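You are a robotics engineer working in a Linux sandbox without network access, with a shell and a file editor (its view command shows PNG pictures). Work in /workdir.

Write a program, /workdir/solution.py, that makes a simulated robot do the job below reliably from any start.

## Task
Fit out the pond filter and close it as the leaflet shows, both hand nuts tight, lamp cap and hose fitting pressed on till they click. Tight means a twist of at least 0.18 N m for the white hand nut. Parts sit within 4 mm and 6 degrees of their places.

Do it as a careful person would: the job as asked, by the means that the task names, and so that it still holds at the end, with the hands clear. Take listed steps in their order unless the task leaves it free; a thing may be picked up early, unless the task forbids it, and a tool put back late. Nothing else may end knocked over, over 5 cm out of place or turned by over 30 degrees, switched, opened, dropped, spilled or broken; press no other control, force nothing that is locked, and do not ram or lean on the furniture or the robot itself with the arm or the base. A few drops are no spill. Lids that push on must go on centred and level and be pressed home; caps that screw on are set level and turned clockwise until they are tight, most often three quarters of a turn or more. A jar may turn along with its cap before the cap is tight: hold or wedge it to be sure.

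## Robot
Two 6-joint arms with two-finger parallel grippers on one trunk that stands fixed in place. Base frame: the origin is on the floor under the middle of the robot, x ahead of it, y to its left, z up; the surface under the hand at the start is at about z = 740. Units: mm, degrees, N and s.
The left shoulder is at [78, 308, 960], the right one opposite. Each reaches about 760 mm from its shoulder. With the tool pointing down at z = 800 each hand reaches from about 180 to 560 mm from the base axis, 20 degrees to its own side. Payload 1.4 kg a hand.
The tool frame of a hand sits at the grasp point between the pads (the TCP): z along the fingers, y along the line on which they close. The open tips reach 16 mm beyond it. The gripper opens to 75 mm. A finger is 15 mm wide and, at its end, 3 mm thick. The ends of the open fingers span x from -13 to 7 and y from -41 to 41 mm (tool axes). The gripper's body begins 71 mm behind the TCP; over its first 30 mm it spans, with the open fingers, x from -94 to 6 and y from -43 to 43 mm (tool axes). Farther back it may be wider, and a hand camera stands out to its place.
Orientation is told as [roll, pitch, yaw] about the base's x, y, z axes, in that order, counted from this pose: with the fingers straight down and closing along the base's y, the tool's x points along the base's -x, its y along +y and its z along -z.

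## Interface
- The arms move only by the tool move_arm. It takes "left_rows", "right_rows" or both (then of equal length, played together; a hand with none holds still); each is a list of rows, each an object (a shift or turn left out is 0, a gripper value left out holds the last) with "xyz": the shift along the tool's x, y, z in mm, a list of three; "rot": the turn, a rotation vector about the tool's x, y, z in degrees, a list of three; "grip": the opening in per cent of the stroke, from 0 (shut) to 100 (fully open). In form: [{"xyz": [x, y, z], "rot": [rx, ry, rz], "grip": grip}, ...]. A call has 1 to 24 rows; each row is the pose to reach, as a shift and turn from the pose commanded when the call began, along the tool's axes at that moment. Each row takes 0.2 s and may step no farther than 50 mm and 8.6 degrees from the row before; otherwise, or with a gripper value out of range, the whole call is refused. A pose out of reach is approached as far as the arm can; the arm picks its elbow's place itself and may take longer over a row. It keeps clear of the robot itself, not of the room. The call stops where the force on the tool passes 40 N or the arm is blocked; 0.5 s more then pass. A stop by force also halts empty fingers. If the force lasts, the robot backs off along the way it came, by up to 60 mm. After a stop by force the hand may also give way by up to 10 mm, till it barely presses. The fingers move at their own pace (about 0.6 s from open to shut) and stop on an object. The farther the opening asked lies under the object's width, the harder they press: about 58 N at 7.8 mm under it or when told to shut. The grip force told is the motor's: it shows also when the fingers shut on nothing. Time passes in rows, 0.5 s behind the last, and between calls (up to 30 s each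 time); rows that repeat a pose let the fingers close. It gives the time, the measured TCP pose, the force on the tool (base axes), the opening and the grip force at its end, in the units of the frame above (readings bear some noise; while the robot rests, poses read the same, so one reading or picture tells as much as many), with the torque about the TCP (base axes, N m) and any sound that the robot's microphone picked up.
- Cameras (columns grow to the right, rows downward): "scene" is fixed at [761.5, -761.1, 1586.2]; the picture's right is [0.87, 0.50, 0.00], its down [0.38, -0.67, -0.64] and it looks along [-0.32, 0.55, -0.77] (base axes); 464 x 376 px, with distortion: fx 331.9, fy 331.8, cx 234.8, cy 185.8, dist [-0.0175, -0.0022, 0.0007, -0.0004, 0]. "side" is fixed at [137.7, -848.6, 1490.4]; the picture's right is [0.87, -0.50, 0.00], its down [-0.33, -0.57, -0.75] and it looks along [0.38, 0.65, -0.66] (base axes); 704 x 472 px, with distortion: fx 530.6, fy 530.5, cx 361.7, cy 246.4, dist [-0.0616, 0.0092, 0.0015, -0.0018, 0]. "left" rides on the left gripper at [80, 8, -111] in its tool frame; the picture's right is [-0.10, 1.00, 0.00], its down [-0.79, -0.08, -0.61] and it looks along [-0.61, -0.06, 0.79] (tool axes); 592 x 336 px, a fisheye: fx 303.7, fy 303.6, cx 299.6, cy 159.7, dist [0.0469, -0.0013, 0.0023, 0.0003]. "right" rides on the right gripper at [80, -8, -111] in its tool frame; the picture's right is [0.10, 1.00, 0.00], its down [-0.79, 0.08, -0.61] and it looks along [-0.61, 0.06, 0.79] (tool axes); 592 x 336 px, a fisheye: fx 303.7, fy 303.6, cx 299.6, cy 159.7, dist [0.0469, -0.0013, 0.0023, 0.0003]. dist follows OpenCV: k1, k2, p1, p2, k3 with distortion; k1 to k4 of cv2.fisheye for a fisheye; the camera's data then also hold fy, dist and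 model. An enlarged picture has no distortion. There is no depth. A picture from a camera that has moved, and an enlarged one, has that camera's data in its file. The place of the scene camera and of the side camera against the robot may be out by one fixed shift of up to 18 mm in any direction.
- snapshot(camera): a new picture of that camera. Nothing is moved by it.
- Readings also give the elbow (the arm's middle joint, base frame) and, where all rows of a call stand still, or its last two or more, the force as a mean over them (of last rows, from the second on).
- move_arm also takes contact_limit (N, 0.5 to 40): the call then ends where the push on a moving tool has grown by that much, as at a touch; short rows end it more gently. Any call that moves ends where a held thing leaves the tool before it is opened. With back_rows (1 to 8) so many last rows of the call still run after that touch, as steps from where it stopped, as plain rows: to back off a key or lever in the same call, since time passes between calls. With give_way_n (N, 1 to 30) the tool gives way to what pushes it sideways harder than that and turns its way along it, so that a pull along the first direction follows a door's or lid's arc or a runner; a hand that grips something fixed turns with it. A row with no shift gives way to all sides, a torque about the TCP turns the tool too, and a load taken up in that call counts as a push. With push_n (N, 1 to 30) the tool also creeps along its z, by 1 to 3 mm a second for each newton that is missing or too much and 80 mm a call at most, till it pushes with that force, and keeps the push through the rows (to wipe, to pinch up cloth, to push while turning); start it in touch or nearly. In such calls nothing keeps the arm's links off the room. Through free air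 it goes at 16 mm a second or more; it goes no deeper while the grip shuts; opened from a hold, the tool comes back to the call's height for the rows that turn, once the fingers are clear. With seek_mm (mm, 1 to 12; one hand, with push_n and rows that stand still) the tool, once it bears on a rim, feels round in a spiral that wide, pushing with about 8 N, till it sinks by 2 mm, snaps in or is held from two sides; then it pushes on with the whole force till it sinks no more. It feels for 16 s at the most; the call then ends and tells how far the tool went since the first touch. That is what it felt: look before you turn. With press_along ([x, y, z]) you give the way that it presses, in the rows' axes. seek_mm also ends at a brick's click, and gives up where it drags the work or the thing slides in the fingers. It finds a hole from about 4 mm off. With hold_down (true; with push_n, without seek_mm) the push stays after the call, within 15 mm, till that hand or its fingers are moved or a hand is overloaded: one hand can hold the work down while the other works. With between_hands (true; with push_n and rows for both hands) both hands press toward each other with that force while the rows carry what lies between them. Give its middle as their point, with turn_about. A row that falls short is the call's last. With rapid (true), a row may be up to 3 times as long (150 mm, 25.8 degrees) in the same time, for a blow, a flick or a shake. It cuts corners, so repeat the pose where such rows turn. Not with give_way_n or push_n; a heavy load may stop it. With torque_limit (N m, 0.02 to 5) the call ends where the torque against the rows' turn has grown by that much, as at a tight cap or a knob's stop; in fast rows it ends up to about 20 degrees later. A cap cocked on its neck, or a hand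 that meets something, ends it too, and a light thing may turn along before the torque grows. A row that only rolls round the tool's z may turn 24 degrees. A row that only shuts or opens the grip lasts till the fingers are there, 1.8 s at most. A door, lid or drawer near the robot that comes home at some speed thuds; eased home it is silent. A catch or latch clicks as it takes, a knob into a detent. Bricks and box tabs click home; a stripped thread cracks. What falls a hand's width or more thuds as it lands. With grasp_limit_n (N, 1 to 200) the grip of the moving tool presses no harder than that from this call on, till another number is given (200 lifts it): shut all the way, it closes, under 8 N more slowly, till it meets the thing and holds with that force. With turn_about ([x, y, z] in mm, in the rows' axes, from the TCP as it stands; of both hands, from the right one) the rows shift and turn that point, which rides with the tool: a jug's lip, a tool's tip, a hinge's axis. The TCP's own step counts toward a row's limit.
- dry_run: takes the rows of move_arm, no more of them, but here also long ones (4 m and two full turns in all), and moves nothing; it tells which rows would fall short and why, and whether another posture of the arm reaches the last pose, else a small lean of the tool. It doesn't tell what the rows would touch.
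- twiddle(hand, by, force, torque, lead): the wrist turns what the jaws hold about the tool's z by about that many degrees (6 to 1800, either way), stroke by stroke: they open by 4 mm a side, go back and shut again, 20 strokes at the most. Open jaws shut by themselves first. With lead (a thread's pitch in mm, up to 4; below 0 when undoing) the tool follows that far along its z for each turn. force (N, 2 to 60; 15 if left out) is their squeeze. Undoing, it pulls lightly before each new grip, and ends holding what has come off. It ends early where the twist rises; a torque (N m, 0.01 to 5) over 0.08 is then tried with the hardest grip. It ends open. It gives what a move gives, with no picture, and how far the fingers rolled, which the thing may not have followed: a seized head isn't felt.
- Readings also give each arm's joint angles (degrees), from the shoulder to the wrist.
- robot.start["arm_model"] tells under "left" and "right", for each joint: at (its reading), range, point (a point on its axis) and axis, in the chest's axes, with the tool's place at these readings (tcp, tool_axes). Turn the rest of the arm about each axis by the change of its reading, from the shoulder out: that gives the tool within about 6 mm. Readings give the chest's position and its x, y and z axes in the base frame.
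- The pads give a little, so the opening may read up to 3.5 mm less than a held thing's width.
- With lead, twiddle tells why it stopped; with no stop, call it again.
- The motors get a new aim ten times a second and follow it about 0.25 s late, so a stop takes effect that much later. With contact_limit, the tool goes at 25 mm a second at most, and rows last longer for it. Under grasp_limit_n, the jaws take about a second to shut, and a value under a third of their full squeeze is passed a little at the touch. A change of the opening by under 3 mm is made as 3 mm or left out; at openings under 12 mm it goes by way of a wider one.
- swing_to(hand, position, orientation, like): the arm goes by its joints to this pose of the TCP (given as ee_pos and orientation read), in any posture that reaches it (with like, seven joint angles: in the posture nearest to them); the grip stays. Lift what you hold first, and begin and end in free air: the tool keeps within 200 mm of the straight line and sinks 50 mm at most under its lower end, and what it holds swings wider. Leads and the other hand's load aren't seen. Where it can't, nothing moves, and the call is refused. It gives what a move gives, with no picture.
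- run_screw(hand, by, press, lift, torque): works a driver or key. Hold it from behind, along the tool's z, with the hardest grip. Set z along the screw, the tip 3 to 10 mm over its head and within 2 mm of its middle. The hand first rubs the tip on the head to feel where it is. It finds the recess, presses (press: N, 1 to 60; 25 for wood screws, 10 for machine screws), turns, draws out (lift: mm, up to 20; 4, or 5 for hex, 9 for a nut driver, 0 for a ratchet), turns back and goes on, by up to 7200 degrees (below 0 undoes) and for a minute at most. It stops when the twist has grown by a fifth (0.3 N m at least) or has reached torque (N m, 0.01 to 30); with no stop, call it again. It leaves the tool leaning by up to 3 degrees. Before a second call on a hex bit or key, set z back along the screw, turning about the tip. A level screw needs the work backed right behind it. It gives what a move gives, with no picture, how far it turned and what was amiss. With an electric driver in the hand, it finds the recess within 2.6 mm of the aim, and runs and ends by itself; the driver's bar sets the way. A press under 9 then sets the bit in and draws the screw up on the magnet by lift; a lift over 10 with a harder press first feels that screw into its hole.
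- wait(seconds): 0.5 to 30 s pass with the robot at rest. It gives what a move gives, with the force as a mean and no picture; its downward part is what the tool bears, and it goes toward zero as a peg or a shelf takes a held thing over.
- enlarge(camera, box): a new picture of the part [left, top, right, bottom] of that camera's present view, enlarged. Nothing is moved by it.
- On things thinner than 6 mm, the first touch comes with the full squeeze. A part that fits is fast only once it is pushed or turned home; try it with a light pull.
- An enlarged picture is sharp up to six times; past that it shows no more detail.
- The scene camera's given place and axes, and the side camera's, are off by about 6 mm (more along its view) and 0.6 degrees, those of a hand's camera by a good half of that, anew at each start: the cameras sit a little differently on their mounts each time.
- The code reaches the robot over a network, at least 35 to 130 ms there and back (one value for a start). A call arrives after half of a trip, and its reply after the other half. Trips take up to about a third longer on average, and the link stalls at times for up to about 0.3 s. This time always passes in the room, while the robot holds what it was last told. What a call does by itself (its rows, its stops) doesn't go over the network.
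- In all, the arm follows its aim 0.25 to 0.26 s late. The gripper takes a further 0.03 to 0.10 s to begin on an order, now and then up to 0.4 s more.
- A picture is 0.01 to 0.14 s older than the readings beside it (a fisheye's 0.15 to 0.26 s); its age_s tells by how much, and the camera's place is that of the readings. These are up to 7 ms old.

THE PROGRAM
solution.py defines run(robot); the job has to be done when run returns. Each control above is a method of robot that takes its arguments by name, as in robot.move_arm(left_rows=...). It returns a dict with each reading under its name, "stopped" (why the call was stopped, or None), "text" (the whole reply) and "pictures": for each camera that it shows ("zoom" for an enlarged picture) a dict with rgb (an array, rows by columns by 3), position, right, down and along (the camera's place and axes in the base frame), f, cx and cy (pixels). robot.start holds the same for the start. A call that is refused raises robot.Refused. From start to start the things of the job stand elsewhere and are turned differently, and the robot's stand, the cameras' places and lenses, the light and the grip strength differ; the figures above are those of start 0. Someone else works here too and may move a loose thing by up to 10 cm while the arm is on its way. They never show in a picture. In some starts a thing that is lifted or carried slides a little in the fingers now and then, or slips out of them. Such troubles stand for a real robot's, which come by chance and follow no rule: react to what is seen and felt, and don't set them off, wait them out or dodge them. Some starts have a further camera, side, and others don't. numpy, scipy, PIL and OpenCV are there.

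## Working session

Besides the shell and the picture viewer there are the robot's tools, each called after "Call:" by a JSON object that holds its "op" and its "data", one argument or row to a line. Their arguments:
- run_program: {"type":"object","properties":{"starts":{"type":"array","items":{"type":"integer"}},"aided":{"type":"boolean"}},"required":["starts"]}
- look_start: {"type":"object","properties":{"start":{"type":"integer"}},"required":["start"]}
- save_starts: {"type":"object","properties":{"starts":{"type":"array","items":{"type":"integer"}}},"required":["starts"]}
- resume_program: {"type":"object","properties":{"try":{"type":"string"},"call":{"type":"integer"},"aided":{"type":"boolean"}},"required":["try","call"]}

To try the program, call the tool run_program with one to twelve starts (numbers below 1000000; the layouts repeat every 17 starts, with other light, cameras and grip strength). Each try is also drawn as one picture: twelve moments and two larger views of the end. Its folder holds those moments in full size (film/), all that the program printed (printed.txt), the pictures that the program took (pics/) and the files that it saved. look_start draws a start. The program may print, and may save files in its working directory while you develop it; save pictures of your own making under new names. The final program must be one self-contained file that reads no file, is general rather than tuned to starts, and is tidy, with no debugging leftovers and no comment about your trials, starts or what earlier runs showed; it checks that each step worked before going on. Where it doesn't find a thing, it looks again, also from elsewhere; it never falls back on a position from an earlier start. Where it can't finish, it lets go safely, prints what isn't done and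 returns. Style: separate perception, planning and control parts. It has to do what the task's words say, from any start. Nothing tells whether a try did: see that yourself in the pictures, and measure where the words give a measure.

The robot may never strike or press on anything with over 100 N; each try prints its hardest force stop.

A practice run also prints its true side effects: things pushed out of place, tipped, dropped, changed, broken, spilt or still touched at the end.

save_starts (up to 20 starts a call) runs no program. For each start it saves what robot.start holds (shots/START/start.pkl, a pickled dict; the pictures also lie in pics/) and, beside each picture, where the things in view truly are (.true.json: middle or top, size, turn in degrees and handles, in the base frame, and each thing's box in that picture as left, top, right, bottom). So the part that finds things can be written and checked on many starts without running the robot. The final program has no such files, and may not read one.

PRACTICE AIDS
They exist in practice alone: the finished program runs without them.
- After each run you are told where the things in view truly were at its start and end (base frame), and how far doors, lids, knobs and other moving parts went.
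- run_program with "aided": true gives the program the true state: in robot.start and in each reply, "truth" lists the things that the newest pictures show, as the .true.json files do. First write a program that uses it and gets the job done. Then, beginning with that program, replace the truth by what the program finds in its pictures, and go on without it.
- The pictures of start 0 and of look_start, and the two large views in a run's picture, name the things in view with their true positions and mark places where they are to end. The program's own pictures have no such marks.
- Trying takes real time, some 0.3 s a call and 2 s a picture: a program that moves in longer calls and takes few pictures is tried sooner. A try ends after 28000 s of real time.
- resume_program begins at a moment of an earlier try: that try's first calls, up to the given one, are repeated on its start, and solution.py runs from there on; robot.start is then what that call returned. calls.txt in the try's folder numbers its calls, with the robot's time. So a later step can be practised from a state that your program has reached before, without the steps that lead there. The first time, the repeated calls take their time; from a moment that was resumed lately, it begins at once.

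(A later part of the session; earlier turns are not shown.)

```bash
cd /workdir; cat src/a_head.py src/a_kinematics.py src/i_arm.py
```

```text
"""Fits out the pond filter and closes it as its leaflet shows.

The file has four parts: the shapes of the things, perception (model fitting in pictures and a
filter that keeps the map and the arms' calibration), planning (grasps and free paths) and
control (the arms, and the steps of the job). Lengths are in mm, angles in radians.
"""
import collections
import contextlib
import copy
import functools
import itertools

import cv2
import numpy as np
from scipy.sparse.csgraph import dijkstra
from scipy.spatial import ConvexHull
from scipy.spatial.transform import Rotation

# ======================================================================================
# Geometry
# ======================================================================================

DEG = np.pi / 180
X, Y, Z = np.eye(3)
FINGERS_DOWN = np.diag([-1.0, 1.0, -1.0])


def rotation(vector):
    return cv2.Rodrigues(np.array(vector, float))[0]


def rotation_vector(matrix):
    return Rotation.from_matrix(matrix).as_rotvec()


def pose(place=(0, 0, 0), turn=None):
    result = np.eye(4)
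    result[:3, 3] = place
    if turn is not None:
        result[:3, :3] = turn
    return result


def upright(place, yaw=0.0):
    return pose(place, rotation(Z * yaw))


def inverse(frame):
    return pose(-frame[:3, :3].T @ frame[:3, 3], frame[:3, :3].T)


def apply(frame, points):
    return np.asarray(points) @ frame[:3, :3].T + frame[:3, 3]


def shifted(frame, shift):
    return pose(frame[:3, 3] + shift, frame[:3, :3])


def nudged(frame, step):
    """The frame, shifted and turned by a six-vector along its own axes."""
    return frame @ pose(step[:3], rotation(step[3:]))


def step_between(start, end):
    relative = inverse(start) @ end
    return np.r_[relative[:3, 3], rotation_vector(relative[:3, :3])]


def blend(start, end, share):
    turn = rotation_vector(start[:3, :3].T @ end[:3, :3])
    return pose(start[:3, 3] + share * (end[:3, 3] - start[:3, 3]), start[:3, :3] @ rotation(share * turn))


def adjoint(frame):
    """Maps a small step along the frame's axes to the same step along its parent's axes."""
    result = np.kron(np.eye(2), frame[:3, :3])
    result[:3, 3:] = np.cross(frame[:3, 3], frame[:3, :3].T).T
    return result


def unit(vectors):
    return vectors / np.maximum(np.linalg.norm(vectors, axis=-1, keepdims=True), 1e-9)


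def yaw_of(frame):
    return np.arctan2(frame[1, 0], frame[0, 0])


def angle_between(a, b):
    return np.arccos(np.clip(unit(a) @ unit(b), -1, 1))


def tool_pose(place, yaw, tilt=0.0):
    """A hand that heads along yaw, its fingers tilted from straight down toward that heading."""
    return pose(place, rotation(Z * yaw) @ rotation(-Y * tilt) @ FINGERS_DOWN)


def spread(lengths, angles):
    """Covariance of a step, from standard deviations in mm and in degrees."""
    return np.diag(np.r_[np.broadcast_to(lengths, 3), np.broadcast_to(angles, 3) * DEG] ** 2)


def turns(axis, angles):
    """Rotation matrices about one axis, for an array of angles."""
    cross = np.cross(np.eye(3), axis)
    angles = np.asarray(angles)[..., None, None]
    return np.eye(3) + np.sin(angles) * cross + (1 - np.cos(angles)) * (cross @ cross)


def wrapped(angles):
    return (angles + np.pi) % (2 * np.pi) - np.pi


class Chain:
    """An arm's kinematics. Its angles count from the posture with the upper arm up and the hand ahead."""

    ZERO = np.array([0, 0, 90, 0, 90, 0]) * DEG
    AXES = np.array([Z, Y, Y, Y, Z, X])
    TOOL = np.column_stack([-Z, Y, X])
    LEAST_BEND = 7 * DEG
    SHYNESS = np.array([0, 0, 8, 0, 0, 0]) * DEG

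    def __init__(self, model, chest):
        ranges = np.array(model["range"]) * DEG
        self.used = np.flatnonzero(ranges[:, 1] > ranges[:, 0])
        motion, points, axes = np.eye(4), [], []
        for joint, zero in zip(self.used, self.ZERO):
            point, axis = np.add(model["point"][joint], chest), unit(np.array(model["axis"][joint]))
            points.append(apply(motion, point))
            axes.append(motion[:3, :3] @ axis)
            motion = motion @ pose(point, rotation(axis * (zero - model["at"][joint] * DEG))) @ pose(-point)
        self.signs = np.sign((axes * self.AXES).sum(1))
        self.base = np.r_[points[0][:2], points[1][2]]
        wrist = (points[4][0], 0, points[5][2])
        path = [self.base, *points[1:4], wrist, wrist, apply(motion, np.add(model["tcp"], chest))]
        self.links = np.diff(path, axis=0) * [1, 0, 1]
        self.upper, self.fore = (complex(link[0], link[2]) for link in self.links[1:3])
        self.limits = np.sort((ranges[self.used] - self.ZERO[:, None]) * self.signs[:, None], axis=1)
        self.limits[2, 0] = self.LEAST_BEND - np.angle(self.upper / self.fore)

    def frames(self, angles):
        """The frames of the six joints and of the tool, for one posture or for many."""
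        angles = np.asarray(angles)
        result = np.zeros(angles.shape[:-1] + (7, 4, 4))
        result[..., 3, 3] = 1
        turn, place = np.eye(3), self.base
        for joint in range(6):
            turn = turn @ turns(self.AXES[joint], angles[..., joint])
            result[..., joint, :3, :3], result[..., joint, :3, 3] = turn, place
            place = place + turn @ self.links[joint]
        result[..., 6, :3, :3], result[..., 6, :3, 3] = turn @ self.TOOL, place
        return result

    def tool(self, angles):
        return self.frames(angles)[..., 6, :, :]

    def jacobian(self, angles):
        """The tool's step along its own axes for each joint's turn."""
        frames = self.frames(angles)
        axes = np.einsum("jab,jb->ja", frames[:6, :3, :3], self.AXES)
        shifts = np.cross(axes, frames[6, :3, 3] - frames[:6, :3, 3])
        return np.vstack([(shifts @ frames[6, :3, :3]).T, (axes @ frames[6, :3, :3]).T])

    def levers(self, angles, point):
        """How fast a point of the tool rises with each joint's turn."""
        frames = self.frames(angles)
        axes = np.einsum("jab,jb->ja", frames[:6, :3, :3], self.AXES)
        return np.cross(axes, apply(frames[6], point) - frames[:6, :3, 3])[:, 2]

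    def solve(self, tools):
        """The posture, elbow up, for one tool pose or for many. Check it with room()."""
        hand = tools[..., :3, :3] @ self.TOOL.T
        wrist = tools[..., :3, 3] - hand @ self.links[5] - self.base
        heading = np.arctan2(wrist[..., 1], wrist[..., 0])
        hand = turns(Z, -heading) @ hand
        pitch = np.arctan2(-hand[..., 2, 0], hand[..., 0, 0])
        reach = (np.hypot(wrist[..., 0], wrist[..., 1]) - self.links[0, 0] + 1j * wrist[..., 2]
                 - self.links[3, 0] * np.exp(-1j * pitch))
        cosine = (abs(reach) ** 2 - abs(self.upper) ** 2 - abs(self.fore) ** 2) / (2 * abs(self.upper * self.fore))
        elbow = np.arccos(np.clip(cosine, -1, 1)) - np.angle(self.upper / self.fore)
        shoulder = np.angle((self.upper + self.fore * np.exp(-1j * elbow)) / reach)
        return np.stack([heading, shoulder, elbow, wrapped(pitch - shoulder - elbow),
                         np.arcsin(np.clip(hand[..., 1, 0], -1, 1)), np.arctan2(-hand[..., 1, 2], hand[..., 1, 1])], -1)

    def room(self, angles):
        """The angle by which the posture keeps clear of the joints' limits and of a straight elbow."""
        return np.minimum(angles - self.limits[:, 0] - self.SHYNESS, self.limits[:, 1] - angles).min(-1)

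    def read(self, joint_readings, tool):
        """The posture that agrees best with the rounded readings of the joints and of the tool."""
        angles = (np.array(joint_readings)[self.used] * DEG - self.ZERO) * self.signs
        weights = 1 / np.r_[[0.08] * 3, [0.06 * DEG] * 3]
        rows = np.vstack([self.jacobian(angles) * weights[:, None], np.eye(6) / (0.05 * DEG)])
        misses = np.r_[step_between(self.tool(angles), tool) * weights, np.zeros(6)]
        return angles + np.linalg.lstsq(rows, misses, rcond=None)[0]



# ======================================================================================
# Control: one arm
# ======================================================================================

HOVER = 6.0
STIFFNESS = np.array([80, 80, 80, 10, 10, 10]) * 1000.0


class Trouble(Exception):
    """A step has not worked."""


class Moved(Trouble):
    """A thing is not where the map has it."""

    def __init__(self, thing):
        super().__init__(f"the {thing.name} is not where it was")
        self.thing = thing


class Unseen(Trouble):
    """A thing does not sit in the fingers as the map has it."""

    def __init__(self, thing):
        super().__init__(f"the {thing.name} can't be seen in the hand")


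class Drag:
    """Learns how far each joint trails its command: backward, forward, with gravity's load, and with a payload."""

    def __init__(self, chain):
        self.chain = chain
        self.values = np.r_[np.r_[-0.5, -0.25, -0.8, -1.15, -1.15, -0.9, 0.5, -0.2, 0.5, 1.1, 1.15, 0.9] * DEG,
                            np.r_[0, 1.2, 0.5, 1.1, 1.1, 0] * DEG, 0]
        self.covariance = np.diag(np.r_[[0.2 * DEG] * 12, [0.15 * DEG] * 3, [0.5 * DEG] * 3, 0] ** 2)

    def terms(self, angles, ways):
        load = abs(self.chain.levers(angles, HAND_WEIGHT_AT)) / 300
        return np.c_[np.diag(1 - ways) / 2, np.diag(1 + ways) / 2, np.diag(ways * load),
                     self.chain.levers(angles, PAD_MIDDLE) / STIFFNESS]

    def lead(self, angles, ways=np.zeros(6)):
        return self.terms(angles, ways) @ self.values

    def bear(self, weight):
        self.values[-1], self.covariance[-1], self.covariance[:, -1] = weight, 0, 0
        self.covariance[-1, -1] = (0.4 * weight) ** 2

    def learn(self, angles, ways, misses):
        self.covariance[:12, :12] += np.diag(np.r_[ways < 0, ways > 0] * (0.06 * DEG) ** 2)
        terms = self.terms(angles, ways)[ways != 0]
        gain = np.linalg.solve(terms @ self.covariance @ terms.T + np.eye(len(terms)) * (0.2 * DEG) ** 2,
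                               terms @ self.covariance).T
        self.values += gain @ np.clip(misses[ways != 0], -0.7 * DEG, 0.7 * DEG)
        self.covariance -= gain @ terms @ self.covariance


class Arm:
    """Drives an arm joint by joint, with commands that lead by as much as friction holds back."""

    DEAD_BAND = 0.035 * DEG
    SCATTER = np.array([1.3, 1.1, 1.9, 0.9, 0.5, 0.2])

    def __init__(self, robot, world, limb):
        self.robot, self.world, self.limb, self.chain, self.name = robot, world, limb, limb.chain, limb.name
        self.drag = Drag(limb.chain)
        self.command, self.command_is_exact = limb.angles, False
        self.reply, self.clicked = None, False

    def wake(self):
        """Makes the commanded pose a known one, if it isn't. The hand must touch nothing."""
        if self.command_is_exact:
            return
        tool = self.chain.tool(self.limb.angles)
        angles = Rotation.from_matrix(tool[:3, :3] @ FINGERS_DOWN).as_euler("xyz", degrees=True)
        with contextlib.suppress(self.robot.Refused):
            reply = self.robot.swing_to(hand=self.name, position=tool[:3, 3].tolist(), orientation=angles.tolist(),
                                        like=self.limb.readings)
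            self.command, self.command_is_exact = self.limb.angles, True
            self.take(reply)
        note("wake", self.command_is_exact, (self.limb.angles - self.command) / DEG)

    def take(self, reply):
        self.reply = reply
        self.clicked |= any(sound in reply["text"] for sound in ("snap", "click"))
        for limb in self.world.limbs.values():
            limb.read(reply)
        if reply["stopped"]:
            self.command, self.command_is_exact = self.limb.angles, False
            raise Trouble(reply["stopped"])

    def load(self):
        """Force and torque on the tool, about the TCP and along the base's axes, in N and N mm."""
        force = self.reply.get(self.name + "_mean force", self.reply[self.name + "_wrist_force"])
        return np.r_[force, np.multiply(self.reply[self.name + "_wrist_torque"], 1000)]

    def slopes(self, point=np.zeros(3)):
        """How each joint's turn moves a point of the tool, along the base's axes."""
        turn = np.kron(np.eye(2), self.limb.frame[:3, :3])
        return turn @ adjoint(pose(-point)) @ self.chain.jacobian(self.limb.true_angles())

    def yielding(self, load, point=np.zeros(3)):
        """How far the joints give way to a load on a point of the tool."""
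        return self.slopes(point).T @ load / STIFFNESS

    def row_count(self, start, end, length, angle):
        step = step_between(self.chain.tool(start), self.chain.tool(end))
        return max(np.linalg.norm(step[:3]) / length, np.linalg.norm(step[3:]) / angle, abs(end - start).max() / angle)

    def send(self, commands, grip=None, **options):
        """Plays the postures as rows."""
        postures = []
        for start, end in zip([self.command] + commands, commands):
            postures += list(np.linspace(start, end, int(self.row_count(start, end, 45, 8 * DEG)) + 2)[1:])
        for first in range(0, len(postures), 24):
            origin, rows = self.chain.tool(self.command), []
            for self.command in postures[first:first + 24]:
                step = step_between(origin, self.chain.tool(self.command))
                rows.append({"xyz": step[:3].tolist(), "rot": (step[3:] / DEG).tolist()})
                if grip is not None:
                    rows[-1]["grip"] = float(np.clip(grip / STROKE * 100, 0, 100))
            self.take(self.robot.move_arm(**{self.name + "_rows": rows}, **options))

    def follow(self, path, speed=1.0, grip=None, free=True, **options):
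        """Moves through true postures and comes to rest. Free moves teach it the joints' friction."""
        offset = self.limb.angles - self.limb.readings_for(self.limb.true_angles())
        points = np.array([self.limb.angles] + [self.limb.readings_for(angles) + offset for angles in path])
        marks = np.cumsum([0] + [self.row_count(a, b, 36 * speed, 6.5 * DEG * speed) + 1e-6
                                 for a, b in zip(points, points[1:])])
        shares = np.linspace(0, 1, int(1.25 * marks[-1]) + 2)[1:]
        shares = shares - 0.25 * np.sin(2 * np.pi * shares) / (2 * np.pi) + 0.3 * shares ** 3 * (1 - shares)
        rows = np.column_stack([np.interp(shares * marks[-1], marks, column) for column in points.T])
        ways, turned_at, commands = np.zeros(6), points[0].copy(), []
        for row in rows:
            moving = abs(row - turned_at) > self.DEAD_BAND
            ways[moving], turned_at[moving] = np.sign(row - turned_at)[moving], row[moving]
            commands.append(row + self.drag.lead(row, ways))
        if len(rows) > 3:
            self.limb.move_to(rows[-4])
        self.send(commands + [commands[-1]] * 3 + [rows[-1] + self.drag.lead(rows[-1])], grip, **options)
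        if free:
            self.drag.learn(rows[-1], ways, rows[-1] - self.limb.angles)

    def slide(self, tool, speed=0.5, free=True, slack=4.0):
        """Moves straight to a true tool pose, or to within the slack of it."""
        start = self.limb.frame
        step = step_between(start, tool)
        count = int(max(np.linalg.norm(step[:3]) / 12, np.linalg.norm(step[3:]) / (4 * DEG))) + 1
        path = self.chain.solve(np.array([blend(start, tool, (k + 1) / count) for k in range(count)]))
        path = self.limb.within_limits(path)
        if np.linalg.norm((self.chain.tool(path[-1]) - tool)[:3, 3]) > slack:
            raise Trouble("the arm does not reach that far")
        self.follow(path, speed, free=free)

    def rise(self, height):
        self.slide(shifted(self.limb.frame, height * Z), 0.45, free=False, slack=height)

    def settle(self, goal, point, tolerances, axes=np.eye(3), hover=0.0, tries=8):
        """Turns the fewest and steadiest joints until a point of the tool is near enough to where the goal has it.

        With hover, it aims at that height on the arc along which the shoulder alone brings the point to the goal.
        Gives what is still missing, in tolerances.
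        """
        subsets = sorted(map(np.array, itertools.product((False, True), repeat=6)), key=self.SCATTER.__matmul__)[1:]
        for left in range(tries, -1, -1):
            slopes, here = self.slopes(point), self.limb.frame @ pose(point)
            miss = np.kron(np.eye(2), here[:3, :3]) @ step_between(here, goal @ pose(point))
            shear = np.eye(6)
            if hover:
                arc = slopes[:, 1] / slopes[2, 1]
                shear[:2, 2], miss = -arc[:2], miss + hover * arc
            weights = np.kron(np.eye(2), axes.T) @ shear / np.asarray(tolerances)[:, None]
            note("settle", (weights @ miss).round(1))
            if abs(weights @ miss).max() < 1 or not left:
                return abs(weights @ miss).max()
            for joints in subsets:
                rows = weights @ slopes * joints
                change = np.linalg.solve(rows.T @ rows + np.eye(6) * 40, rows.T @ weights @ miss)
                if abs(weights @ (miss - slopes @ change)).max() < 0.75:
                    break
            self.follow([self.limb.within_limits(self.limb.true_angles() + change)], 0.4)

    def drop(self, depth, point):
        """Lowers a point of the tool by the shoulder alone, which leaves the other joints where friction holds them."""
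        self.follow([self.limb.true_angles() - np.eye(6)[1] * depth / self.slopes(point)[2, 1]], 0.15, free=False)

    def press(self, force, point, for_click=False):
        """Presses straight down with a point of the tool, harder step by step, and eases off again."""
        for share in np.linspace(0, 1, int(force / (4 if for_click else 9)) + 2)[1:]:
            if for_click and (self.clicked or self.load()[2] > 34):
                break
            give = self.yielding(np.r_[-Z * force * share, 0, 0, 0], point)
            command = self.limb.angles + give + self.drag.lead(self.limb.angles, np.clip(give / DEG, -1, 1))
            self.send(list(np.linspace(self.command, command, 4)[1:]) + [command] * 2)
            note("press", force * share, self.load().round(1), self.limb.frame[:3, 3])
        self.relax()
        self.limb.shake()

    def twist(self, axis, wanted, most):
        """Turns clockwise about a vertical axis, in small steps. Tells whether the twist has reached what is wanted."""
        start, readings = self.limb.frame, self.limb.angles - self.limb.true_angles()
        rates = np.linalg.solve(self.slopes(apply(inverse(start), axis)), np.r_[0, 0, 0, -Z])
        lead = self.drag.lead(self.limb.angles, np.clip(25 * rates, -1, 1))
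        for angle in np.arange(1.5 * DEG, most, 1.5 * DEG):
            command = self.chain.solve(upright(axis, -angle) @ pose(-axis) @ start) + readings + lead
            self.send([(self.command + command) / 2] + [command] * 3)
            load = self.load()
            felt = load[5] + np.cross(self.limb.frame[:3, 3] - axis, load[:3])[2]
            note("twist", angle / DEG, (yaw_of(start) - yaw_of(self.limb.frame)) / DEG, felt)
            if felt > wanted:
                break
        self.relax()
        return felt > wanted

    def relax(self):
        self.send(list(np.linspace(self.command, self.limb.angles + self.drag.lead(self.limb.angles), 3)[1:]))

    def open(self, opening):
        self.drag.bear(0)
        self.send([self.limb.angles + self.drag.lead(self.limb.angles)], opening)

    def shut(self, squeeze):
        self.send([self.command], 0, grasp_limit_n=squeeze)
```

```bash
cd /workdir; cat src/h_plan.py src/h_tasks.py
```

```text
# ======================================================================================
# Planning: free space and paths
# ======================================================================================

JOINT_ROOM = 3.5 * DEG


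class Space:
    """Tells how far an arm, with what it carries, keeps clear of everything else."""

    FAR, ARM_GAP = 40.0, 15.0

    def __init__(self, world, limb, opening=None, without=(), loaded=True, alone=False):
        self.limb, self.chain = limb, limb.chain
        self.balls = hand_balls(round(limb.opening if opening is None else opening))
        self.bodies = [(TRUNK, np.eye(4))]
        for thing in world.things.values():
            if thing.holder is limb and loaded:
                cloud = apply(thing.unknown.value, thing.shape.cloud)
                self.balls = np.vstack([self.balls, np.c_[cloud, np.ones(len(cloud))]])
            elif thing.known and thing.holder is not limb and thing not in without:
                self.bodies.append((thing.shape, thing.frame))
        self.other_arm = [] if alone else world.other(limb).bodies()

    def clearance(self, postures):
        frames = self.chain.frames(np.reshape(postures, (-1, 6)))
        groups = {6: self.balls, **LINK_BALLS}
        radii = np.tile(np.concatenate([balls[:, 3] for balls in groups.values()]), len(frames))
        centres = np.concatenate([balls[:, :3] @ frames[:, k, :3, :3].swapaxes(1, 2) + frames[:, k, None, :3, 3]
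                                  for k, balls in groups.items()], axis=1).reshape(-1, 3)
        gaps = np.full(len(centres), self.FAR)
        reach = (radii + self.FAR + self.ARM_GAP)[:, None]
        lows, highs = (centres - reach).T.copy(), (centres + reach).T.copy()
        for number, (shape, frame) in enumerate(self.other_arm + self.bodies):
            corners = apply(frame, shape.corners)
            near = np.ones(len(centres), bool)
            for axis in range(3):
                near &= (lows[axis] < corners[:, axis].max()) & (highs[axis] > corners[:, axis].min())
            if near.any():
                distances = shape.distance(apply(inverse(frame), centres[near])) - radii[near]
                gaps[near] = np.minimum(gaps[near], distances - self.ARM_GAP * (number < len(self.other_arm)))
        return gaps.reshape(len(frames), -1).min(1).reshape(np.shape(postures)[:-1])

    def travel(self, starts, ends):
        """About how far the parts of the arm move between postures."""
        return np.linalg.norm((np.asarray(ends) - starts) * (520, 480, 420, 330, 260, 170), axis=-1)

    def path(self, goal, wanted):
        """Postures that lead from the present one to the goal through free air, or None."""
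        ends = np.array([self.limb.true_angles(), goal])
        at_ends = np.minimum(self.clearance(ends) - 1.5, wanted)

        def is_free(start, end):
            postures = np.linspace(start, end, int(self.travel(start, end) / 14) + 2)
            needed = (at_ends + 0.25 * np.maximum(self.travel(ends, postures[:, None]) - 10, 0)).min(1)
            return (self.clearance(postures) > np.minimum(needed, wanted)).all()

        if is_free(*ends):
            return [goal]
        nodes = np.vstack([self.raised(ends[0]), self.raised(ends[1]), roaming_postures(self.limb)[:150]])
        nodes = np.vstack([ends, nodes[self.clearance(nodes) > 0.7 * wanted]])
        lengths = self.travel(nodes[:, None], nodes) + 40
        checked = set()
        for _ in range(250):
            route = cheapest_route(lengths)
            if route is None:
                return None
            for a, b in zip(route, route[1:]):
                if (a, b) not in checked and not is_free(nodes[a], nodes[b]):
                    lengths[a, b] = lengths[b, a] = np.inf
                    break
                checked.add((a, b))
            else:
                return list(nodes[route[1:]])
        return None

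    def raised(self, posture):
        """Postures above the given one and drawn back from it."""
        tool = self.chain.tool(posture)
        inward = unit((self.chain.base - tool[:3, 3]) * (1, 1, 0))
        tools = [shifted(tool, up * Z + back * inward) for up in (25, 60, 110, 170, 230) for back in (0, 40, 110)]
        lifted = [posture - np.array([0, shoulder, 0, wrist, 0, 0]) * DEG for shoulder in (6, 14, 25) for wrist in (0, -12)]
        postures = np.vstack([self.chain.solve(np.array(tools)), lifted])
        return postures[self.limb.room(postures) > JOINT_ROOM]


def cheapest_route(costs):
    """The nodes from node 0 to node 1, or None."""
    totals, before = dijkstra(costs, indices=0, return_predecessors=True)
    route = [1]
    while np.isfinite(totals[1]) and route[0] != 0:
        route.insert(0, before[route[0]])
    return route if route[0] == 0 else None


@functools.lru_cache(maxsize=2)
def roaming_postures(limb):
    """Postures spread over the air above the table, to pass through or to look from."""
    rng, tools = np.random.default_rng(1), []
    for _ in range(9000):
        place = rng.uniform((190, -560, 880), (680, 560, 1130))
        outward = np.arctan2(*(place - limb.chain.base)[1::-1])
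        tools.append(tool_pose(place, outward + rng.uniform(-95, 95) * DEG, rng.uniform(-25, 55) * DEG))
    postures = limb.chain.solve(np.array(tools))
    return postures[(limb.chain.room(postures) > 9 * DEG) & (abs(postures[:, 0]) < 75 * DEG)]


def viewpoint(world, limb, points, hidden=(), keep_off=(), unlike=(), distance=260.0):
    """A posture from which the hand's camera sees the points well, and not along the directions given."""
    postures = np.vstack([limb.true_angles(), roaming_postures(limb)])
    cameras = limb.chain.tool(postures) @ limb.mount.value
    middle = np.mean(points, axis=0)
    rays = middle - cameras[:, :3, 3]
    right, down, along = np.einsum("na,nab->bn", unit(rays), cameras[:, :3, :3])
    space = Space(world, limb)
    space.other_arm += keep_off
    costs = (2 * np.log(np.linalg.norm(rays, axis=1) / distance) ** 2 + space.travel(postures[0], postures) / 2500
             + 1.5 * right ** 2 + 3 * (down + 0.15) ** 2 + 2 * (unit(rays)[:, 2] + 0.7) ** 2
             + sum(2.5 * np.maximum(unit(rays) @ unit(way), 0.1) ** 2 + (unit(rays) @ unit(way)) ** 2 for way in unlike))
    costs[(along < 0.5) | (abs(right) > 0.65) | (abs(down) > 0.4)] = np.inf
    some = np.argsort(costs)[:400]
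    some = some[np.isfinite(costs[some]) & (space.clearance(postures[some]) > 30)][:50]
    bodies = [(thing.shape, thing.frame) for thing in world.things.values() if thing.known and thing not in hidden]
    bodies += world.other(limb).bodies()
    for k in some:
        rays = points - cameras[k, :3, 3]
        own = [(limb.bodies()[0][0], cameras[k] @ inverse(limb.mount.value))]
        depth = cast(own + bodies, cameras[k, :3, 3], unit(rays))[0]
        costs[k] += 5 * np.mean(depth < np.linalg.norm(rays, axis=1) - 4)
    return postures[some[np.argsort(costs[some])[:4]]]


# ======================================================================================
# Planning: grasps and transfers
# ======================================================================================

GAP, LEAST_GAP, SWIVEL_ROOM = 5, 3, 30

Grasp = collections.namedtuple("Grasp", "tool width cost")

# How a hand comes at a thing: the share of the usual clearance that it keeps, the gap at each open
# finger, and how far it is turned out of line with the thing. Later styles are for cramped places.
Style = collections.namedtuple("Style", "reserve gap swivel")
STYLES = [Style(1, GAP, 0), Style(0.6, LEAST_GAP, 0)]
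STYLES += [Style(0.6, 4, swivel * DEG) for size in (15, 30, 45) for swivel in both(size)]
Leg = collections.namedtuple("Leg", "limb grasp tool destination style", defaults=STYLES[:1])


class Station:
    """Where a thing can be taken or left, in its holder's frame, and how far it goes straight up to be free.

    Gates are the heights over the station at which the thing enters a narrow place, each with the
    play that there is along x and y. Push is the force with which the fingers seat it.
    Care weighs against a slanted hand.
    """

    def __init__(self, holder, local, lift=45.0, gates=(), push=0.0, care=1.0, clicks=False):
        self.holder, self.local, self.lift, self.gates = holder, local, lift, gates
        self.push, self.care, self.clicks = push, care, clicks

    @property
    def frame(self):
        return self.holder.frame @ self.local if self.holder else self.local


@functools.lru_cache(maxsize=None)
def grasps_of(part):
    """The hand's poses, in the part's frame, in which nothing but the pads touches the part."""
    result = []
    for hold in part.holds:
        balls = hand_balls(hold.width + 6)
        for tilt in np.arange(-180, 180, 7.5) * DEG if hold.frame[2, 2] > 0.9 else [0.0]:
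            for retreat in np.clip((0, 1.5, 3, 5), hold.retreat, None):
                tool = hold.frame @ tool_pose((0, 0, 0), 0, tilt) @ pose(-PAD_MIDDLE - retreat * Z)
                if (part.shape.distance(apply(tool, balls[:, :3])) - balls[:, 3]).min() > 2:
                    result.append(Grasp(tool, hold.width, hold.cost + retreat / 4))
                    break
    return result


def grasp_on(thing):
    """The grasp in which a thing is held now."""
    return Grasp(inverse(thing.unknown.value), thing.width, 0)


def strain(limb, postures, tools, care, least_room):
    """How awkward postures are for exact work; infinite where the arm can't take them."""
    room = limb.room(postures)
    lean = np.arccos(np.clip(-tools[..., 2, 2], -1, 1))
    costs = care * (lean / (32 * DEG)) ** 2 + (postures[..., 4] / (55 * DEG)) ** 2 + np.maximum(0, 1.5 - room / (10 * DEG))
    return np.where(room > least_room, costs + 0.3 * (postures[..., 5] / (100 * DEG)) ** 2, np.inf)


def swivelled(tools, angle):
    """Hand poses turned about the vertical through their pads."""
    result = tools @ pose(PAD_MIDDLE)
    result[..., :3, :3] = rotation(Z * angle) @ result[..., :3, :3]
    return result @ pose(-PAD_MIDDLE)


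def opening_for(width, style):
    return min(width + 2 * style.gap + round(SWIVEL_ROOM * abs(style.swivel)), STROKE - 1)


class Access:
    """What each grasp costs an arm at a station. Until it is checked, only the arm's reach and the table count."""

    def __init__(self, world, limb, thing, station, grasps, style):
        self.world, self.limb, self.station, self.style = world, limb, station, style
        self.thing, self.ignored = thing, [] if style.swivel else [thing]
        self.widths = np.array([grasp.width for grasp in grasps])
        tools = station.frame @ thing.part.twins @ np.array([grasp.tool for grasp in grasps])[:, None]
        self.tools = swivelled(tools, style.swivel)
        self.all_costs = self.reach(0) + 0.3 * self.reach(station.lift)
        balls = np.array([hand_balls(opening_for(width, style)).T for width in self.widths])
        lowest = (self.tools[..., 2, :3] @ balls[:, :3] - balls[:, None, 3]).min(-1) + self.tools[..., 2, 3]
        self.all_costs[lowest < TABLE_Z + 3.5 * style.reserve - 2] = np.inf
        self.expected = 3 * np.maximum(0, 1 - (lowest - TABLE_Z) / 9)
        self.checked = False

    def lifted(self, tools, height):
        return tools + np.multiply.outer(height, pose(Z) - np.eye(4))

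    def reach(self, height):
        tools = self.lifted(self.tools, height)
        return strain(self.limb, self.limb.chain.solve(tools), tools, self.station.care, JOINT_ROOM * self.style.reserve)

    @property
    def costs(self):
        return (self.all_costs + self.expected * (not self.checked)).min(1)

    def tool(self, number):
        return self.tools[number, self.all_costs[number].argmin()]

    def check(self):
        self.checked = True
        self.all_costs[self.all_costs > self.all_costs.min() + 20] = np.inf
        self.weigh_clearance(True, np.zeros(1), 0)
        self.all_costs[self.all_costs.argsort(1).argsort(1) >= 7] = np.inf
        for opened in (True, False):
            self.weigh_clearance(opened, np.linspace(0, self.station.lift, int(self.station.lift / 14) + 2), 1)

    def weigh_clearance(self, opened, heights, weight):
        needed = self.style.reserve * (3.5 + 4 * heights / heights.max(initial=1)) - 2
        for width in set(self.widths):
            chosen = np.isfinite(self.all_costs) & (self.widths == width)[:, None]
            if chosen.any():
                opening, ignored = (opening_for(width, self.style), self.ignored) if opened else (width, [self.thing])
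                space = Space(self.world, self.limb, opening, ignored, loaded=False, alone=True)
                gaps = space.clearance(self.limb.chain.solve(self.lifted(self.tools[chosen][:, None], heights)))
                tight = 1.5 * np.maximum(0, 1 - gaps.min(1) / 9) + np.maximum(0, 1 - gaps[:, -1] / 20)
                self.all_costs[chosen] += np.where((gaps > needed).all(1), weight * tight, np.inf)


def free_spots(world, thing, rest_numbers):
    """Stations on the table, away from its edges and from other things."""
    table, shape = world.things["table"], thing.shape
    half = TABLE_SIZE / 2 - 45
    places = apply(table.frame, np.mgrid[-half[0]:half[0]:15, -half[1]:half[1]:15, 0:1].reshape(3, -1).T)
    bodies = [(other.shape, other.frame) for other in world.things.values()
              if other.known and other not in (thing, table)] + [(TRUNK, np.eye(4))]

    def room(points):
        edge = (TABLE_SIZE / 2 - abs(apply(inverse(table.frame), points)[:, :2])).min(1)
        return np.min([edge] + [body.distance(apply(inverse(frame), points)) for body, frame in bodies], axis=0)

    reaches = np.array([np.linalg.norm((places - limb.chain.base)[:, :2], axis=1) for limb in world.limbs.values()])
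    rooms = np.minimum(room(places + 10 * Z), room(places + 100 * Z))
    stations = []
    for reach in (reaches.max(0), *reaches):
        merits = np.minimum(rooms, shape.radius + 35) - abs(reach - 360) / 8
        for _ in range(5):
            place = places[merits.argmax()]
            merits[np.linalg.norm(places - place, axis=1) < 60] = -np.inf
            for rest in (shape.rests[number] for number in rest_numbers):
                centred = shifted(rest, -apply(rest, shape.centre) * (1, 1, 0))
                for yaw in thing.part.distinct_yaws(rest, 30):
                    frame = upright(place, yaw) @ centred
                    if room(apply(frame, shape.cloud)).min() > 18:
                        stations.append(Station(None, frame))
    return stations


def first_leg(world, thing, source, target, extra, style, fickleness):
    """The first move of the cheapest way from source to target, if need be with rests between. Or None.

    Fickleness adds chance to the costs, so that a way that has failed is not tried again and again.
    """
    grasps = grasps_of(thing.part)
    limbs = list(world.limbs.values())
    if thing.holder in limbs:
        grasps = [grasp_on(thing)] + grasps
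    own_costs = np.tile([grasp.cost + 5.0 for grasp in grasps], len(limbs))
    stations, accesses, best = [source, target], [], (np.inf, None)
    lying = abs(source.frame[2, 2] - 1) > 0.1
    for widen in (list, lambda: [*extra, *free_spots(world, thing, range(min(2, len(thing.shape.rests)) if lying else 1))]):
        stations += widen()
        accesses += [[Access(world, limb, thing, station, grasps, style if station is source else style._replace(swivel=0))
                      for limb in limbs] for station in stations[len(accesses):]]
        for access in accesses[0] if thing.holder in limbs else ():
            access.checked, access.all_costs[:] = True, np.inf
            access.all_costs[0, 0] = 0 if access.limb is thing.holder else np.inf
        for _ in range(200):
            costs = np.array([np.concatenate([access.costs for access in row]) for row in accesses])
            costs += np.random.default_rng(fickleness).uniform(0, 2 * fickleness, costs.shape)
            legs = np.array([(costs + row + own_costs).min(1) for row in costs])
            route = cheapest_route(legs)
            if route is None:
                break
            choices = [(costs[a] + costs[b] + own_costs).argmin() for a, b in zip(route, route[1:])]
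            needed = [accesses[k][choice // len(grasps)] for choice, *pair in zip(choices, route, route[1:]) for k in pair]
            if all(access.checked for access in needed):
                number = choices[0] % len(grasps)
                best = (legs[route[:-1], route[1:]].sum(),
                        Leg(needed[0].limb, grasps[number], needed[0].tool(number), stations[route[1]], style))
                thing.route = [(limbs[c // len(grasps)].name, stations[k].frame[:3, 3].round(),
                                round(np.degrees(np.arccos(-accesses[k][c // len(grasps)].tool(c % len(grasps))[2, 2]))))
                               for c, k in zip(choices, route[1:])], round(best[0], 1)
                break
            for access in needed:
                if not access.checked:
                    access.check()
        if best[0] < 11:
            break
    return best[1]


def next_leg(world, thing, source, target, setbacks=0):
    """The first move toward the target, with the hand in line with the thing if it can get there so. Or None."""
    extra = spare_stations(world.things, thing.name)
    styles = [style for style in STYLES if not style.swivel or not (source.holder or thing.holder)]
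    legs = (first_leg(world, thing, source, target, extra, style, max(0, setbacks - 1)) for style in styles)
    return next(filter(None, legs), None)


def screwing_leg(world, nut, station):
    """The arm and the grasp for turning a nut on its stud, and how far that arm can swing to either side.

    The hand heads away from its shoulder. There the big joints hardly move, so their friction hides no twist.
    """
    swings, options = np.arange(0, 91, 10) * DEG, []
    for limb, grasp in itertools.product(world.limbs.values(), grasps_of(nut.part)):
        if abs(grasp.tool[1, 1] - 1) > 1e-3 or grasp.tool[2, 2] > -0.6:
            continue
        outward = np.arctan2(*(station.frame[:3, 3] - limb.chain.base)[1::-1])
        tools = np.array([[upright(station.frame[:3, 3], outward + yaw) @ grasp.tool for yaw in both(swing)]
                          for swing in swings])
        postures = limb.chain.solve(tools)
        good = np.isfinite(strain(limb, postures, tools, 0, JOINT_ROOM))
        if good[:3].all():
            good &= Space(world, limb, grasp.width + 2 * GAP, [nut], alone=True).clearance(postures) > 3
            reach = swings[np.cumprod(good.all(1)).sum() - 1] * good[0].all()
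            cost = grasp.cost + strain(limb, postures[0, 0], tools[0, 0], 3, 0) + 1 / (reach + 1e-3)
            options.append((cost, Leg(limb, grasp, tools[0, 0], station), reach))
    return min(options, key=lambda option: option[0], default=(0, None, 0))[1:]


def seats(things):
    """The leaflet's steps in their order: each part with its station."""
    tank, lid = things["tank"], things["lid"]

    def inside(x, y, *gates, push=6.0):
        return Station(tank, pose((x, y, FLOOR)), RIM - FLOOR + 14, gates, push, 2)

    slot, bay = ((100, 2, 0.7), (89, 0.5, 3)), ((100, 2, 1), (89, 0.7, 3))
    pin, socket = ((100, 2.5, 2.5), (28, 0.8, 0.8)), ((100, 3, 2), (12, 0.7, 0.7))
    return {"yellow divider": inside(DIVIDER_XS[0], 0, *slot), "white divider": inside(DIVIDER_XS[1], 0, *slot),
            **{f"brush {k + 1}": inside(INLET_X, y, *pin, push=10) for k, y in enumerate((ROW_Y, -ROW_Y, 0))},
            **{colour + " pad": inside(x, 0, *bay) for colour, x in zip(("blue", "red", "green"), PAD_XS)},
            "standpipe": inside(OUTLET_X, 0, (100, 3, 3), (13, 0.6, 0.6), push=20),
            "purple cartridge": inside(OUTLET_X, ROW_Y, *socket), "orange cartridge": inside(OUTLET_X, -ROW_Y, *socket),
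            "lid": Station(tank, pose(Z * RIM), 34, ((STUD_TOP - RIM, 0.5, 0.5),), 6, 2),
            **{f"nut {k + 1}": Station(tank, pose((x, 0, THREAD_TOP)), 24, ((STUD_TOP - THREAD_TOP, 0.5, 0.5),), 4, 2)
               for k, x in enumerate(both(STUD_X))},
            "lamp": Station(lid, pose((OUTLET_X, 0, -76.6)), 105, ((81.6, 0.5, 0.5), (11, 0.7, 0.7)), 4, 2),
            "hose fitting": Station(lid, pose((INLET_X, 0, 0.2)), 28, ((12, 0.5, 0.5),), 42, 5, True),
            "lamp cap": Station(lid, pose((OUTLET_X, 0, 5)), 38, ((23.4, 1.5, 1.5), (11, 0.5, 0.5)), 16, 5, True)}


def spare_stations(things, name):
    """Raised places where a hand can leave a part to take it anew: across the open tank, or on the closed lid."""
    if name == "lid":
        yaws = np.arange(0, 360, 15) * DEG
        return [Station(things["tank"], upright(Z * RIM, yaw), 34) for yaw in yaws if abs(np.sin(yaw)) > 0.7]
    if name == "hose fitting":
        return [Station(things["lid"], pose((x, y, 5)), 35, care=0.7) for x in (-118, -62, 52, 118) for y in both(35)]
    return []
```

```bash
cd /workdir; cat src/j_rig.py src/k_handling.py
```

```text
# ======================================================================================
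# Control: both arms and their cameras
# ======================================================================================

# Place, heading and tilt of the left hand; the right hand takes their mirror images.
PARK = (270, 380, 1050, -10, 15)
SURVEY = (PARK, (300, 150, 1030, -70, 5), (430, 80, 1030, -45, 20), (420, 210, 1050, -15, 20), (490, 340, 1040, 0, 28))
SECOND_SURVEY = ((250, 460, 1020, 25, 5), (250, 250, 990, -40, 0), (380, 30, 1015, -65, 22), (520, 160, 1040, -20, 33),
                 (440, 420, 1040, 25, 20))
WIDE_BOX = [80, 0, 520, 190]


class Rig:
    """Moves the arms through free air and takes the pictures."""

    def __init__(self, robot, world):
        self.robot, self.world = robot, world
        self.arms = {limb: Arm(robot, world, limb) for limb in world.limbs.values()}
        self.lenses = {limb: robot.start["pictures"][name] for name, limb in world.limbs.items()}

    @staticmethod
    def posture(limb, x, y, z, yaw, tilt):
        side = np.sign(limb.chain.base[1])
        return limb.chain.solve(tool_pose((x, side * y, z), side * yaw * DEG, tilt * DEG))

    def shoot(self, limb, points=None):
        box = WIDE_BOX if points is None else fisheye_box(self.lenses[limb], limb.frame @ limb.mount.value, points)
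        return self.world.picture(limb, self.robot.enlarge(camera=limb.name, box=box)["pictures"]["zoom"])

    def move(self, limb, posture, opening=None):
        """Takes an arm to a posture. False if there is no free way."""
        space, arm = Space(self.world, limb, opening), self.arms[limb]
        for clearance, speed in ((26, 1.0), (15, 0.6), (7, 0.35)):
            path = space.path(posture, clearance)
            if path is not None:
                arm.wake()
                arm.follow(path, speed, opening)
                return True
        return False

    def park(self, limb):
        posture = self.posture(limb, *PARK)
        return abs(limb.true_angles() - posture).max() < 5 * DEG or self.move(limb, posture)

    def go(self, limb, postures, opening=None):
        """Takes an arm to the first of the postures. The other arm makes way for all of them."""
        space = Space(self.world, limb, opening)
        space.bodies = []
        if space.clearance(np.array(postures)).min() < 28 or not self.move(limb, postures[0], opening):
            if not (self.park(self.world.other(limb)) and self.move(limb, postures[0], opening)):
                raise Trouble("there is no free way")

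    def view(self, limb, points, **wishes):
        """Brings a hand's camera to where it sees the points."""
        postures = viewpoint(self.world, limb, points, **wishes)
        return any(abs(posture - limb.true_angles()).max() < 1e-6 or self.move(limb, posture) for posture in postures)

    def look_round(self, middle, count):
        """Pictures of the surroundings of a place, from several sides."""
        points = middle + np.array([(x, y, z) for x in both(110) for y in both(110) for z in (0, 70)])
        pictures, sights = [], []
        limbs = sorted(self.arms, key=lambda limb: np.linalg.norm(limb.chain.base - middle))
        for limb in (limbs[0], limbs[0], limbs[1], limbs[0], limbs[1])[:count]:
            if self.view(limb, points, unlike=sights, distance=320):
                pictures.append(self.shoot(limb, points))
                sights.append(middle - pictures[-1].frame[:3, 3])
        return pictures

    def survey(self, stations=SURVEY):
        pictures = []
        for limb in self.arms:
            for station in stations:
                if self.move(limb, self.posture(limb, *station)):
                    pictures.append(self.shoot(limb))
                    self.world.observe_fingers(pictures[-1])
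            self.park(limb)
        return pictures


# ======================================================================================
# Control: taking and placing
# ======================================================================================


class Transfer:
    """One hand takes one thing and leaves it at a station."""

    def __init__(self, rig, thing, leg):
        self.rig, self.world, self.thing, self.limb = rig, rig.world, thing, leg.limb
        self.arm, self.width, self.station = rig.arms[leg.limb], leg.grasp.width, leg.destination
        self.gap, self.swivel, self.opening = leg.style.gap, leg.style.swivel, opening_for(self.width, leg.style) + 1
        self.grip = inverse(thing.frame) @ swivelled(leg.tool, -self.swivel)
        self.twin, self.watcher = None, None

    def posture(self, tool):
        return self.limb.chain.solve(tool)

    def approach(self, lift, later=()):
        """Brings the open fingers round the thing. The other arm makes way for that and for the later postures."""
        thing, limb, arm = self.thing, self.limb, self.arm

        def tool(height):
            return shifted(swivelled(thing.frame @ self.grip, self.swivel), height * Z)

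        self.rig.go(limb, [self.posture(tool(lift)), self.posture(tool(0)), *later], self.opening)
        self.find_again(wide=True)
        top = apply(thing.frame, thing.shape.corners)[:, 2].max() - apply(tool(0), FINGERTIP)[2]
        arm.slide(tool(min(lift, top + 9)))
        self.find_again()
        arm.settle(tool(min(lift, top + 9)), PAD_MIDDLE, np.r_[2, 2, 4, [2 * DEG] * 3])
        arm.slide(tool(1), 0.3)
        self.find_again()
        self.centre_on(tool(0))

    def centre_on(self, tool, yaw_play=2 * DEG):
        if self.arm.settle(tool, PAD_MIDDLE, np.r_[1.3, 1.3, 1.5, 2 * DEG, 2 * DEG, yaw_play]) > 2.5:
            raise Trouble(f"the fingers don't get to the {self.thing.name}")

    def close(self, squeeze):
        self.arm.shut(squeeze)
        note("shut", self.limb.opening, self.width)
        if not -min(5.5, self.width / 2) < self.limb.opening - self.width < 3 + SWIVEL_ROOM * abs(self.swivel):
            raise Trouble(f"the fingers missed the {self.thing.name}")

    def take(self, lift):
        self.approach(lift)
        self.close(self.thing.part.squeeze)
        self.world.clamp(self.thing, self.limb, self.grip)
        self.thing.width = max(self.width, round(self.limb.opening))
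        self.arm.drag.bear(self.thing.part.weight)
        self.arm.rise(lift)
        if self.swivel and not self.find_in_hand():
            raise Unseen(self.thing)

    def find_in_hand(self):
        """Looks for a held thing that may have turned or slid far in the fingers."""
        thing, pads = self.thing, self.limb.frame @ pose(PAD_MIDDLE)
        steps = [np.r_[0, 0, 0, axis * size * DEG] for axis in (X, Y, Z, pads[2, :3]) for size in (-42, -28, -14, 14, 28, 42)]
        steps += [np.r_[axis * size, 0, 0, 0] for axis in (X, Z) for size in (-14, -7, 7, 14)]
        guesses = [thing.frame] + [nudged(pads, step) @ inverse(pads) @ thing.frame for step in steps]
        picture = self.rig.shoot(self.limb, around(thing, 15))
        return self.world.relocate(picture, thing, guesses, in_fingers(thing, (3, 1, 3), 6))

    def back_out(self, source):
        """Takes the hand up into free air after a setback, with the thing if it still has it."""
        thing, limb = self.thing, self.limb
        if thing.holder is limb:
            self.arm.shut(thing.part.squeeze)
            if limb.opening < 0.42 * thing.width:
                nearest = min((source, self.station), key=lambda s: np.linalg.norm((s.frame - thing.frame)[:2, 3]))
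                frame = pose(np.r_[thing.frame[:2, 3], nearest.frame[2, 3]], thing.frame[:3, :3])
                self.world.put(thing, frame, spread(10, 10))
        if thing.holder is not limb and limb.opening < self.opening - 3:
            self.arm.open(self.opening)
        heights = np.arange(0, 131, 10.0)
        postures = self.posture(np.array([shifted(limb.frame, height * Z) for height in heights]))
        gaps = Space(self.world, limb, alone=True).clearance(limb.within_limits(postures))
        if gaps[0] < 12:
            self.arm.rise(heights[np.minimum(gaps, 16).argmax()])

    def find_again(self, wide=False):
        thing = self.thing
        if wide:
            picture = self.rig.shoot(self.limb)
            self.world.observe_fingers(picture)
            self.world.observe(picture, self.world.things["tank"])
        heading, fresh = thing.part.has_heading(thing.frame), self.world.picture_count - thing.seen_at < 6
        found = self.world.track(self.rig.shoot(self.limb, around(thing, 8)), thing, resting(thing.frame, 0.5, 0.3 * heading),
                                 resting(thing.frame, 6, 6 * heading), least=0.42 if fresh else 0.48)
        if found is False or not (found or fresh):
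            raise Moved(thing)

    def goal(self, height):
        """The tool's pose that has the thing so high over the station."""
        return shifted(self.station.frame @ self.twin, height * Z) @ inverse(self.thing.unknown.value)

    @property
    def height(self):
        return self.thing.frame[2, 3] - self.station.frame[2, 3]

    @property
    def foot(self):
        return self.thing.unknown.value[:3, 3]

    def bring(self):
        thing, limb, station = self.thing, self.limb, self.station
        for style in (Style(0.2, self.gap, 0), Style(0.2, LEAST_GAP, 0)):
            access = Access(self.world, limb, thing, station, [grasp_on(thing)], style)
            access.check()
            if np.isfinite(access.costs[0]):
                break
        else:
            raise Trouble(f"the {thing.name} can't be put down as it is held")
        self.twin, self.opening = thing.part.twins[access.all_costs[0].argmin()], opening_for(thing.width, style) + 1
        postures = [self.posture(self.goal(height)) for height in (station.lift, station.lift / 2, 0)]
        self.rig.go(limb, postures)
        if station.holder:
            other = self.world.other(limb)
            points = np.vstack([apply(thing.frame, thing.shape.corners[::7]), self.rim_points()])
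            keep_off = [body for posture in postures for body in limb.bodies(posture)]
            sight = thing.frame[:3, 3] - (limb.frame @ limb.mount.value)[:3, 3]
            if self.rig.view(other, points, hidden=[thing, station.holder], keep_off=keep_off, unlike=[sight]):
                self.watcher = other

    def rim_points(self):
        tank = self.world.things["tank"].frame
        middle = np.clip(apply(inverse(tank), self.station.frame[:3, 3])[0], -85, 85)
        return apply(tank, [(middle + x, y, LID_TOP) for x in both(75) for y in both(75)])

    def shoot(self, limb):
        points = around(self.thing, 8)
        return self.rig.shoot(limb, np.vstack([points, self.rim_points()]) if self.station.holder else points)

    def measure_holder(self, picture, stirred):
        """Tells whether the tank, or the lid on it, is where the map has it. None if too little shows."""
        tank, lid = self.world.things["tank"], self.world.things["lid"]
        return verdict([self.world.track(picture, thing, resting(thing.frame, 0.25, 0.08, 0) * stirred,
                                         resting(thing.frame, 5, 3), 0.55)
                        for thing in ((tank, lid) if lid.holder is tank else (tank,))])

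    def inspect(self, slipped=False):
        """Measures the held thing against what it goes into, with both cameras. Tells whether it was seen."""
        thing, seen, holder_seen = self.thing, [], []
        for limb in filter(None, (self.limb, self.watcher)):
            picture = self.shoot(limb)
            if self.station.holder:
                holder_seen.append(self.measure_holder(picture, not seen))
            usual = in_fingers(thing, (0.3, 0.1, 0.3), (0.1, 0.4, 0.1)) * (not seen)
            unusual = in_fingers(thing, (4, 0.3, 4), (1, 7, 1)) if slipped else None
            seen.append(self.world.track(picture, thing, usual, unusual))
        note("inspect", self)
        if verdict(holder_seen) is False:
            raise Moved(self.world.things["tank"])
        return any(seen)

    def lower_to(self, height):
        """Goes straight up or down, in steps so short that what blocks the thing is not pressed hard."""
        for level in np.linspace(self.height, height, int(abs(height - self.height) / 26) + 2)[1:]:
            self.arm.slide(self.goal(level), 0.35, free=False)
            if self.height > level + 9:
                return False
        return True

    def enter(self, height, *play):
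        """Gets the thing through a gate, and tries anew if it lands on the edge."""
        turn = min(play) / self.thing.shape.high[:2].max() if self.thing.part.symmetry in (1, 2) else 1.0
        tolerances = np.r_[play, 3, 1.5 * DEG, 1.5 * DEG, turn]
        for attempt in range(8):
            if self.height < height - 3:
                return
            if abs(self.height - height - HOVER) > 4:
                if not self.lower_to(height + HOVER + 1):
                    raise Trouble(f"the {self.thing.name} is caught on the way down")
            if min(play) < 1.4 or attempt:
                self.aim(height, tolerances * (3, 3, 1, 1, 1, 3))
                self.inspect(slipped=attempt > 1)
            self.aim(height, tolerances, 0.5 * max(0, attempt - 1) * rotation(Z * 2.4 * attempt)[0])
            self.arm.drop(self.height - height + 7, self.foot)
            note("dropped", height, self.height)
            if self.height > height - 3 and height < 30 and self.station.push > 8:
                self.arm.press(min(0.6 * self.station.push, 12), self.foot)
                note("pushed", height, self.height)
            if self.height > height - 3:
                self.arm.drop(self.height - height - HOVER, self.foot)
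        raise Trouble(f"the {self.thing.name} does not go in")

    def aim(self, height, tolerances, aside=0.0):
        self.arm.settle(shifted(self.goal(height), aside), self.foot, tolerances, self.station.frame[:3, :3], HOVER)

    def put_down(self):
        station = self.station
        if not self.inspect(slipped=True):
            raise Unseen(self.thing)
        self.arm.clicked = False
        for gate in station.gates:
            self.enter(*gate)
        if not station.gates:
            self.lower_to(HOVER + 1)
            self.aim(0, np.r_[3, 3, 3, [1.5 * DEG] * 2, 4 * DEG])
        self.lower_to(-2 if station.holder else -3.5)
        for force in (max(station.push, 2), 22):
            self.arm.press(force, self.foot, station.clicks)
            note("seated", self.height)
            if station.clicks or not station.gates:
                return
            self.inspect()
            if self.height < 3.2:
                return
        if self.height > 4.5:
            raise Trouble(f"the {self.thing.name} does not go home")

    def let_go(self):
        thing, world, station = self.thing, self.world, self.station
        self.arm.relax()
        world.hand_over(thing, station.holder, spread(0.5, 0.5) if station.gates else spread(1.5, 2))
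        if station.clicks:
            world.put(thing, shifted(station.local, 2.5 * Z * (not self.arm.clicked)), spread(0.7, 0.5), station.holder)
        elif not station.gates:
            world.pin(thing.estimate(), station.frame @ self.twin, resting(thing.frame, 50, 50))
        self.arm.open(self.opening)
        self.arm.rise(station.lift)

    def press_home(self):
        """Presses with the fingertips on a thing that sits in its place, until it clicks."""
        arm, thing = self.arm, self.thing
        top = apply(thing.frame, Z * thing.shape.high[2])
        above = shifted(self.limb.frame, top + 9 * Z - apply(self.limb.frame, FINGERTIP))
        arm.rise(max(0, above[2, 3] - self.limb.frame[2, 3]))
        arm.open(15)
        arm.slide(above, 0.3)
        arm.settle(above, FINGERTIP, np.r_[1.5, 1.5, 3, [3 * DEG] * 3])
        arm.drop(11, FINGERTIP)
        arm.press(42, FINGERTIP, for_click=True)
        arm.rise(30)
        arm.open(self.opening)
        if not arm.clicked:
            raise Trouble(f"the {thing.name} does not click")
        self.world.put(thing, self.station.local, spread(0.7, 0.5), self.station.holder)

    def check(self):
        """Makes sure that the thing has stayed where it was left."""
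        thing, station, seen = self.thing, self.station, []
        if station.clicks and not self.arm.clicked:
            self.press_home()
        for viewer in filter(None, (self.limb, self.watcher)):
            picture = self.shoot(viewer)
            if station.holder:
                self.measure_holder(picture, viewer is self.limb)
            seen.append(self.world.track(picture, thing, spread(0.7, 0.7), spread(3, 4), 0.6))
        note("left", self)
        miss = apply(thing.frame, thing.shape.centre) - apply(station.frame @ self.twin, thing.shape.centre)
        amiss = np.linalg.norm(miss) > 5.5 or angle_between(thing.frame[:3, 2], station.frame[:3, 2]) > 7 * DEG
        if not station.clicks and (verdict(seen) is False or (station.gates and amiss)):
            raise Trouble(f"the {thing.name} has not stayed in its place")


def verdict(findings):
    """True if any picture showed a thing where it should be, None if none could tell."""
    return max((finding for finding in findings if finding is not None), default=None)


def around(thing, margin):
    """The corners of a box round a thing."""
    low, high = thing.shape.low - margin, thing.shape.high + margin
    return apply(thing.frame, list(itertools.product(*zip(low, high))))
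```

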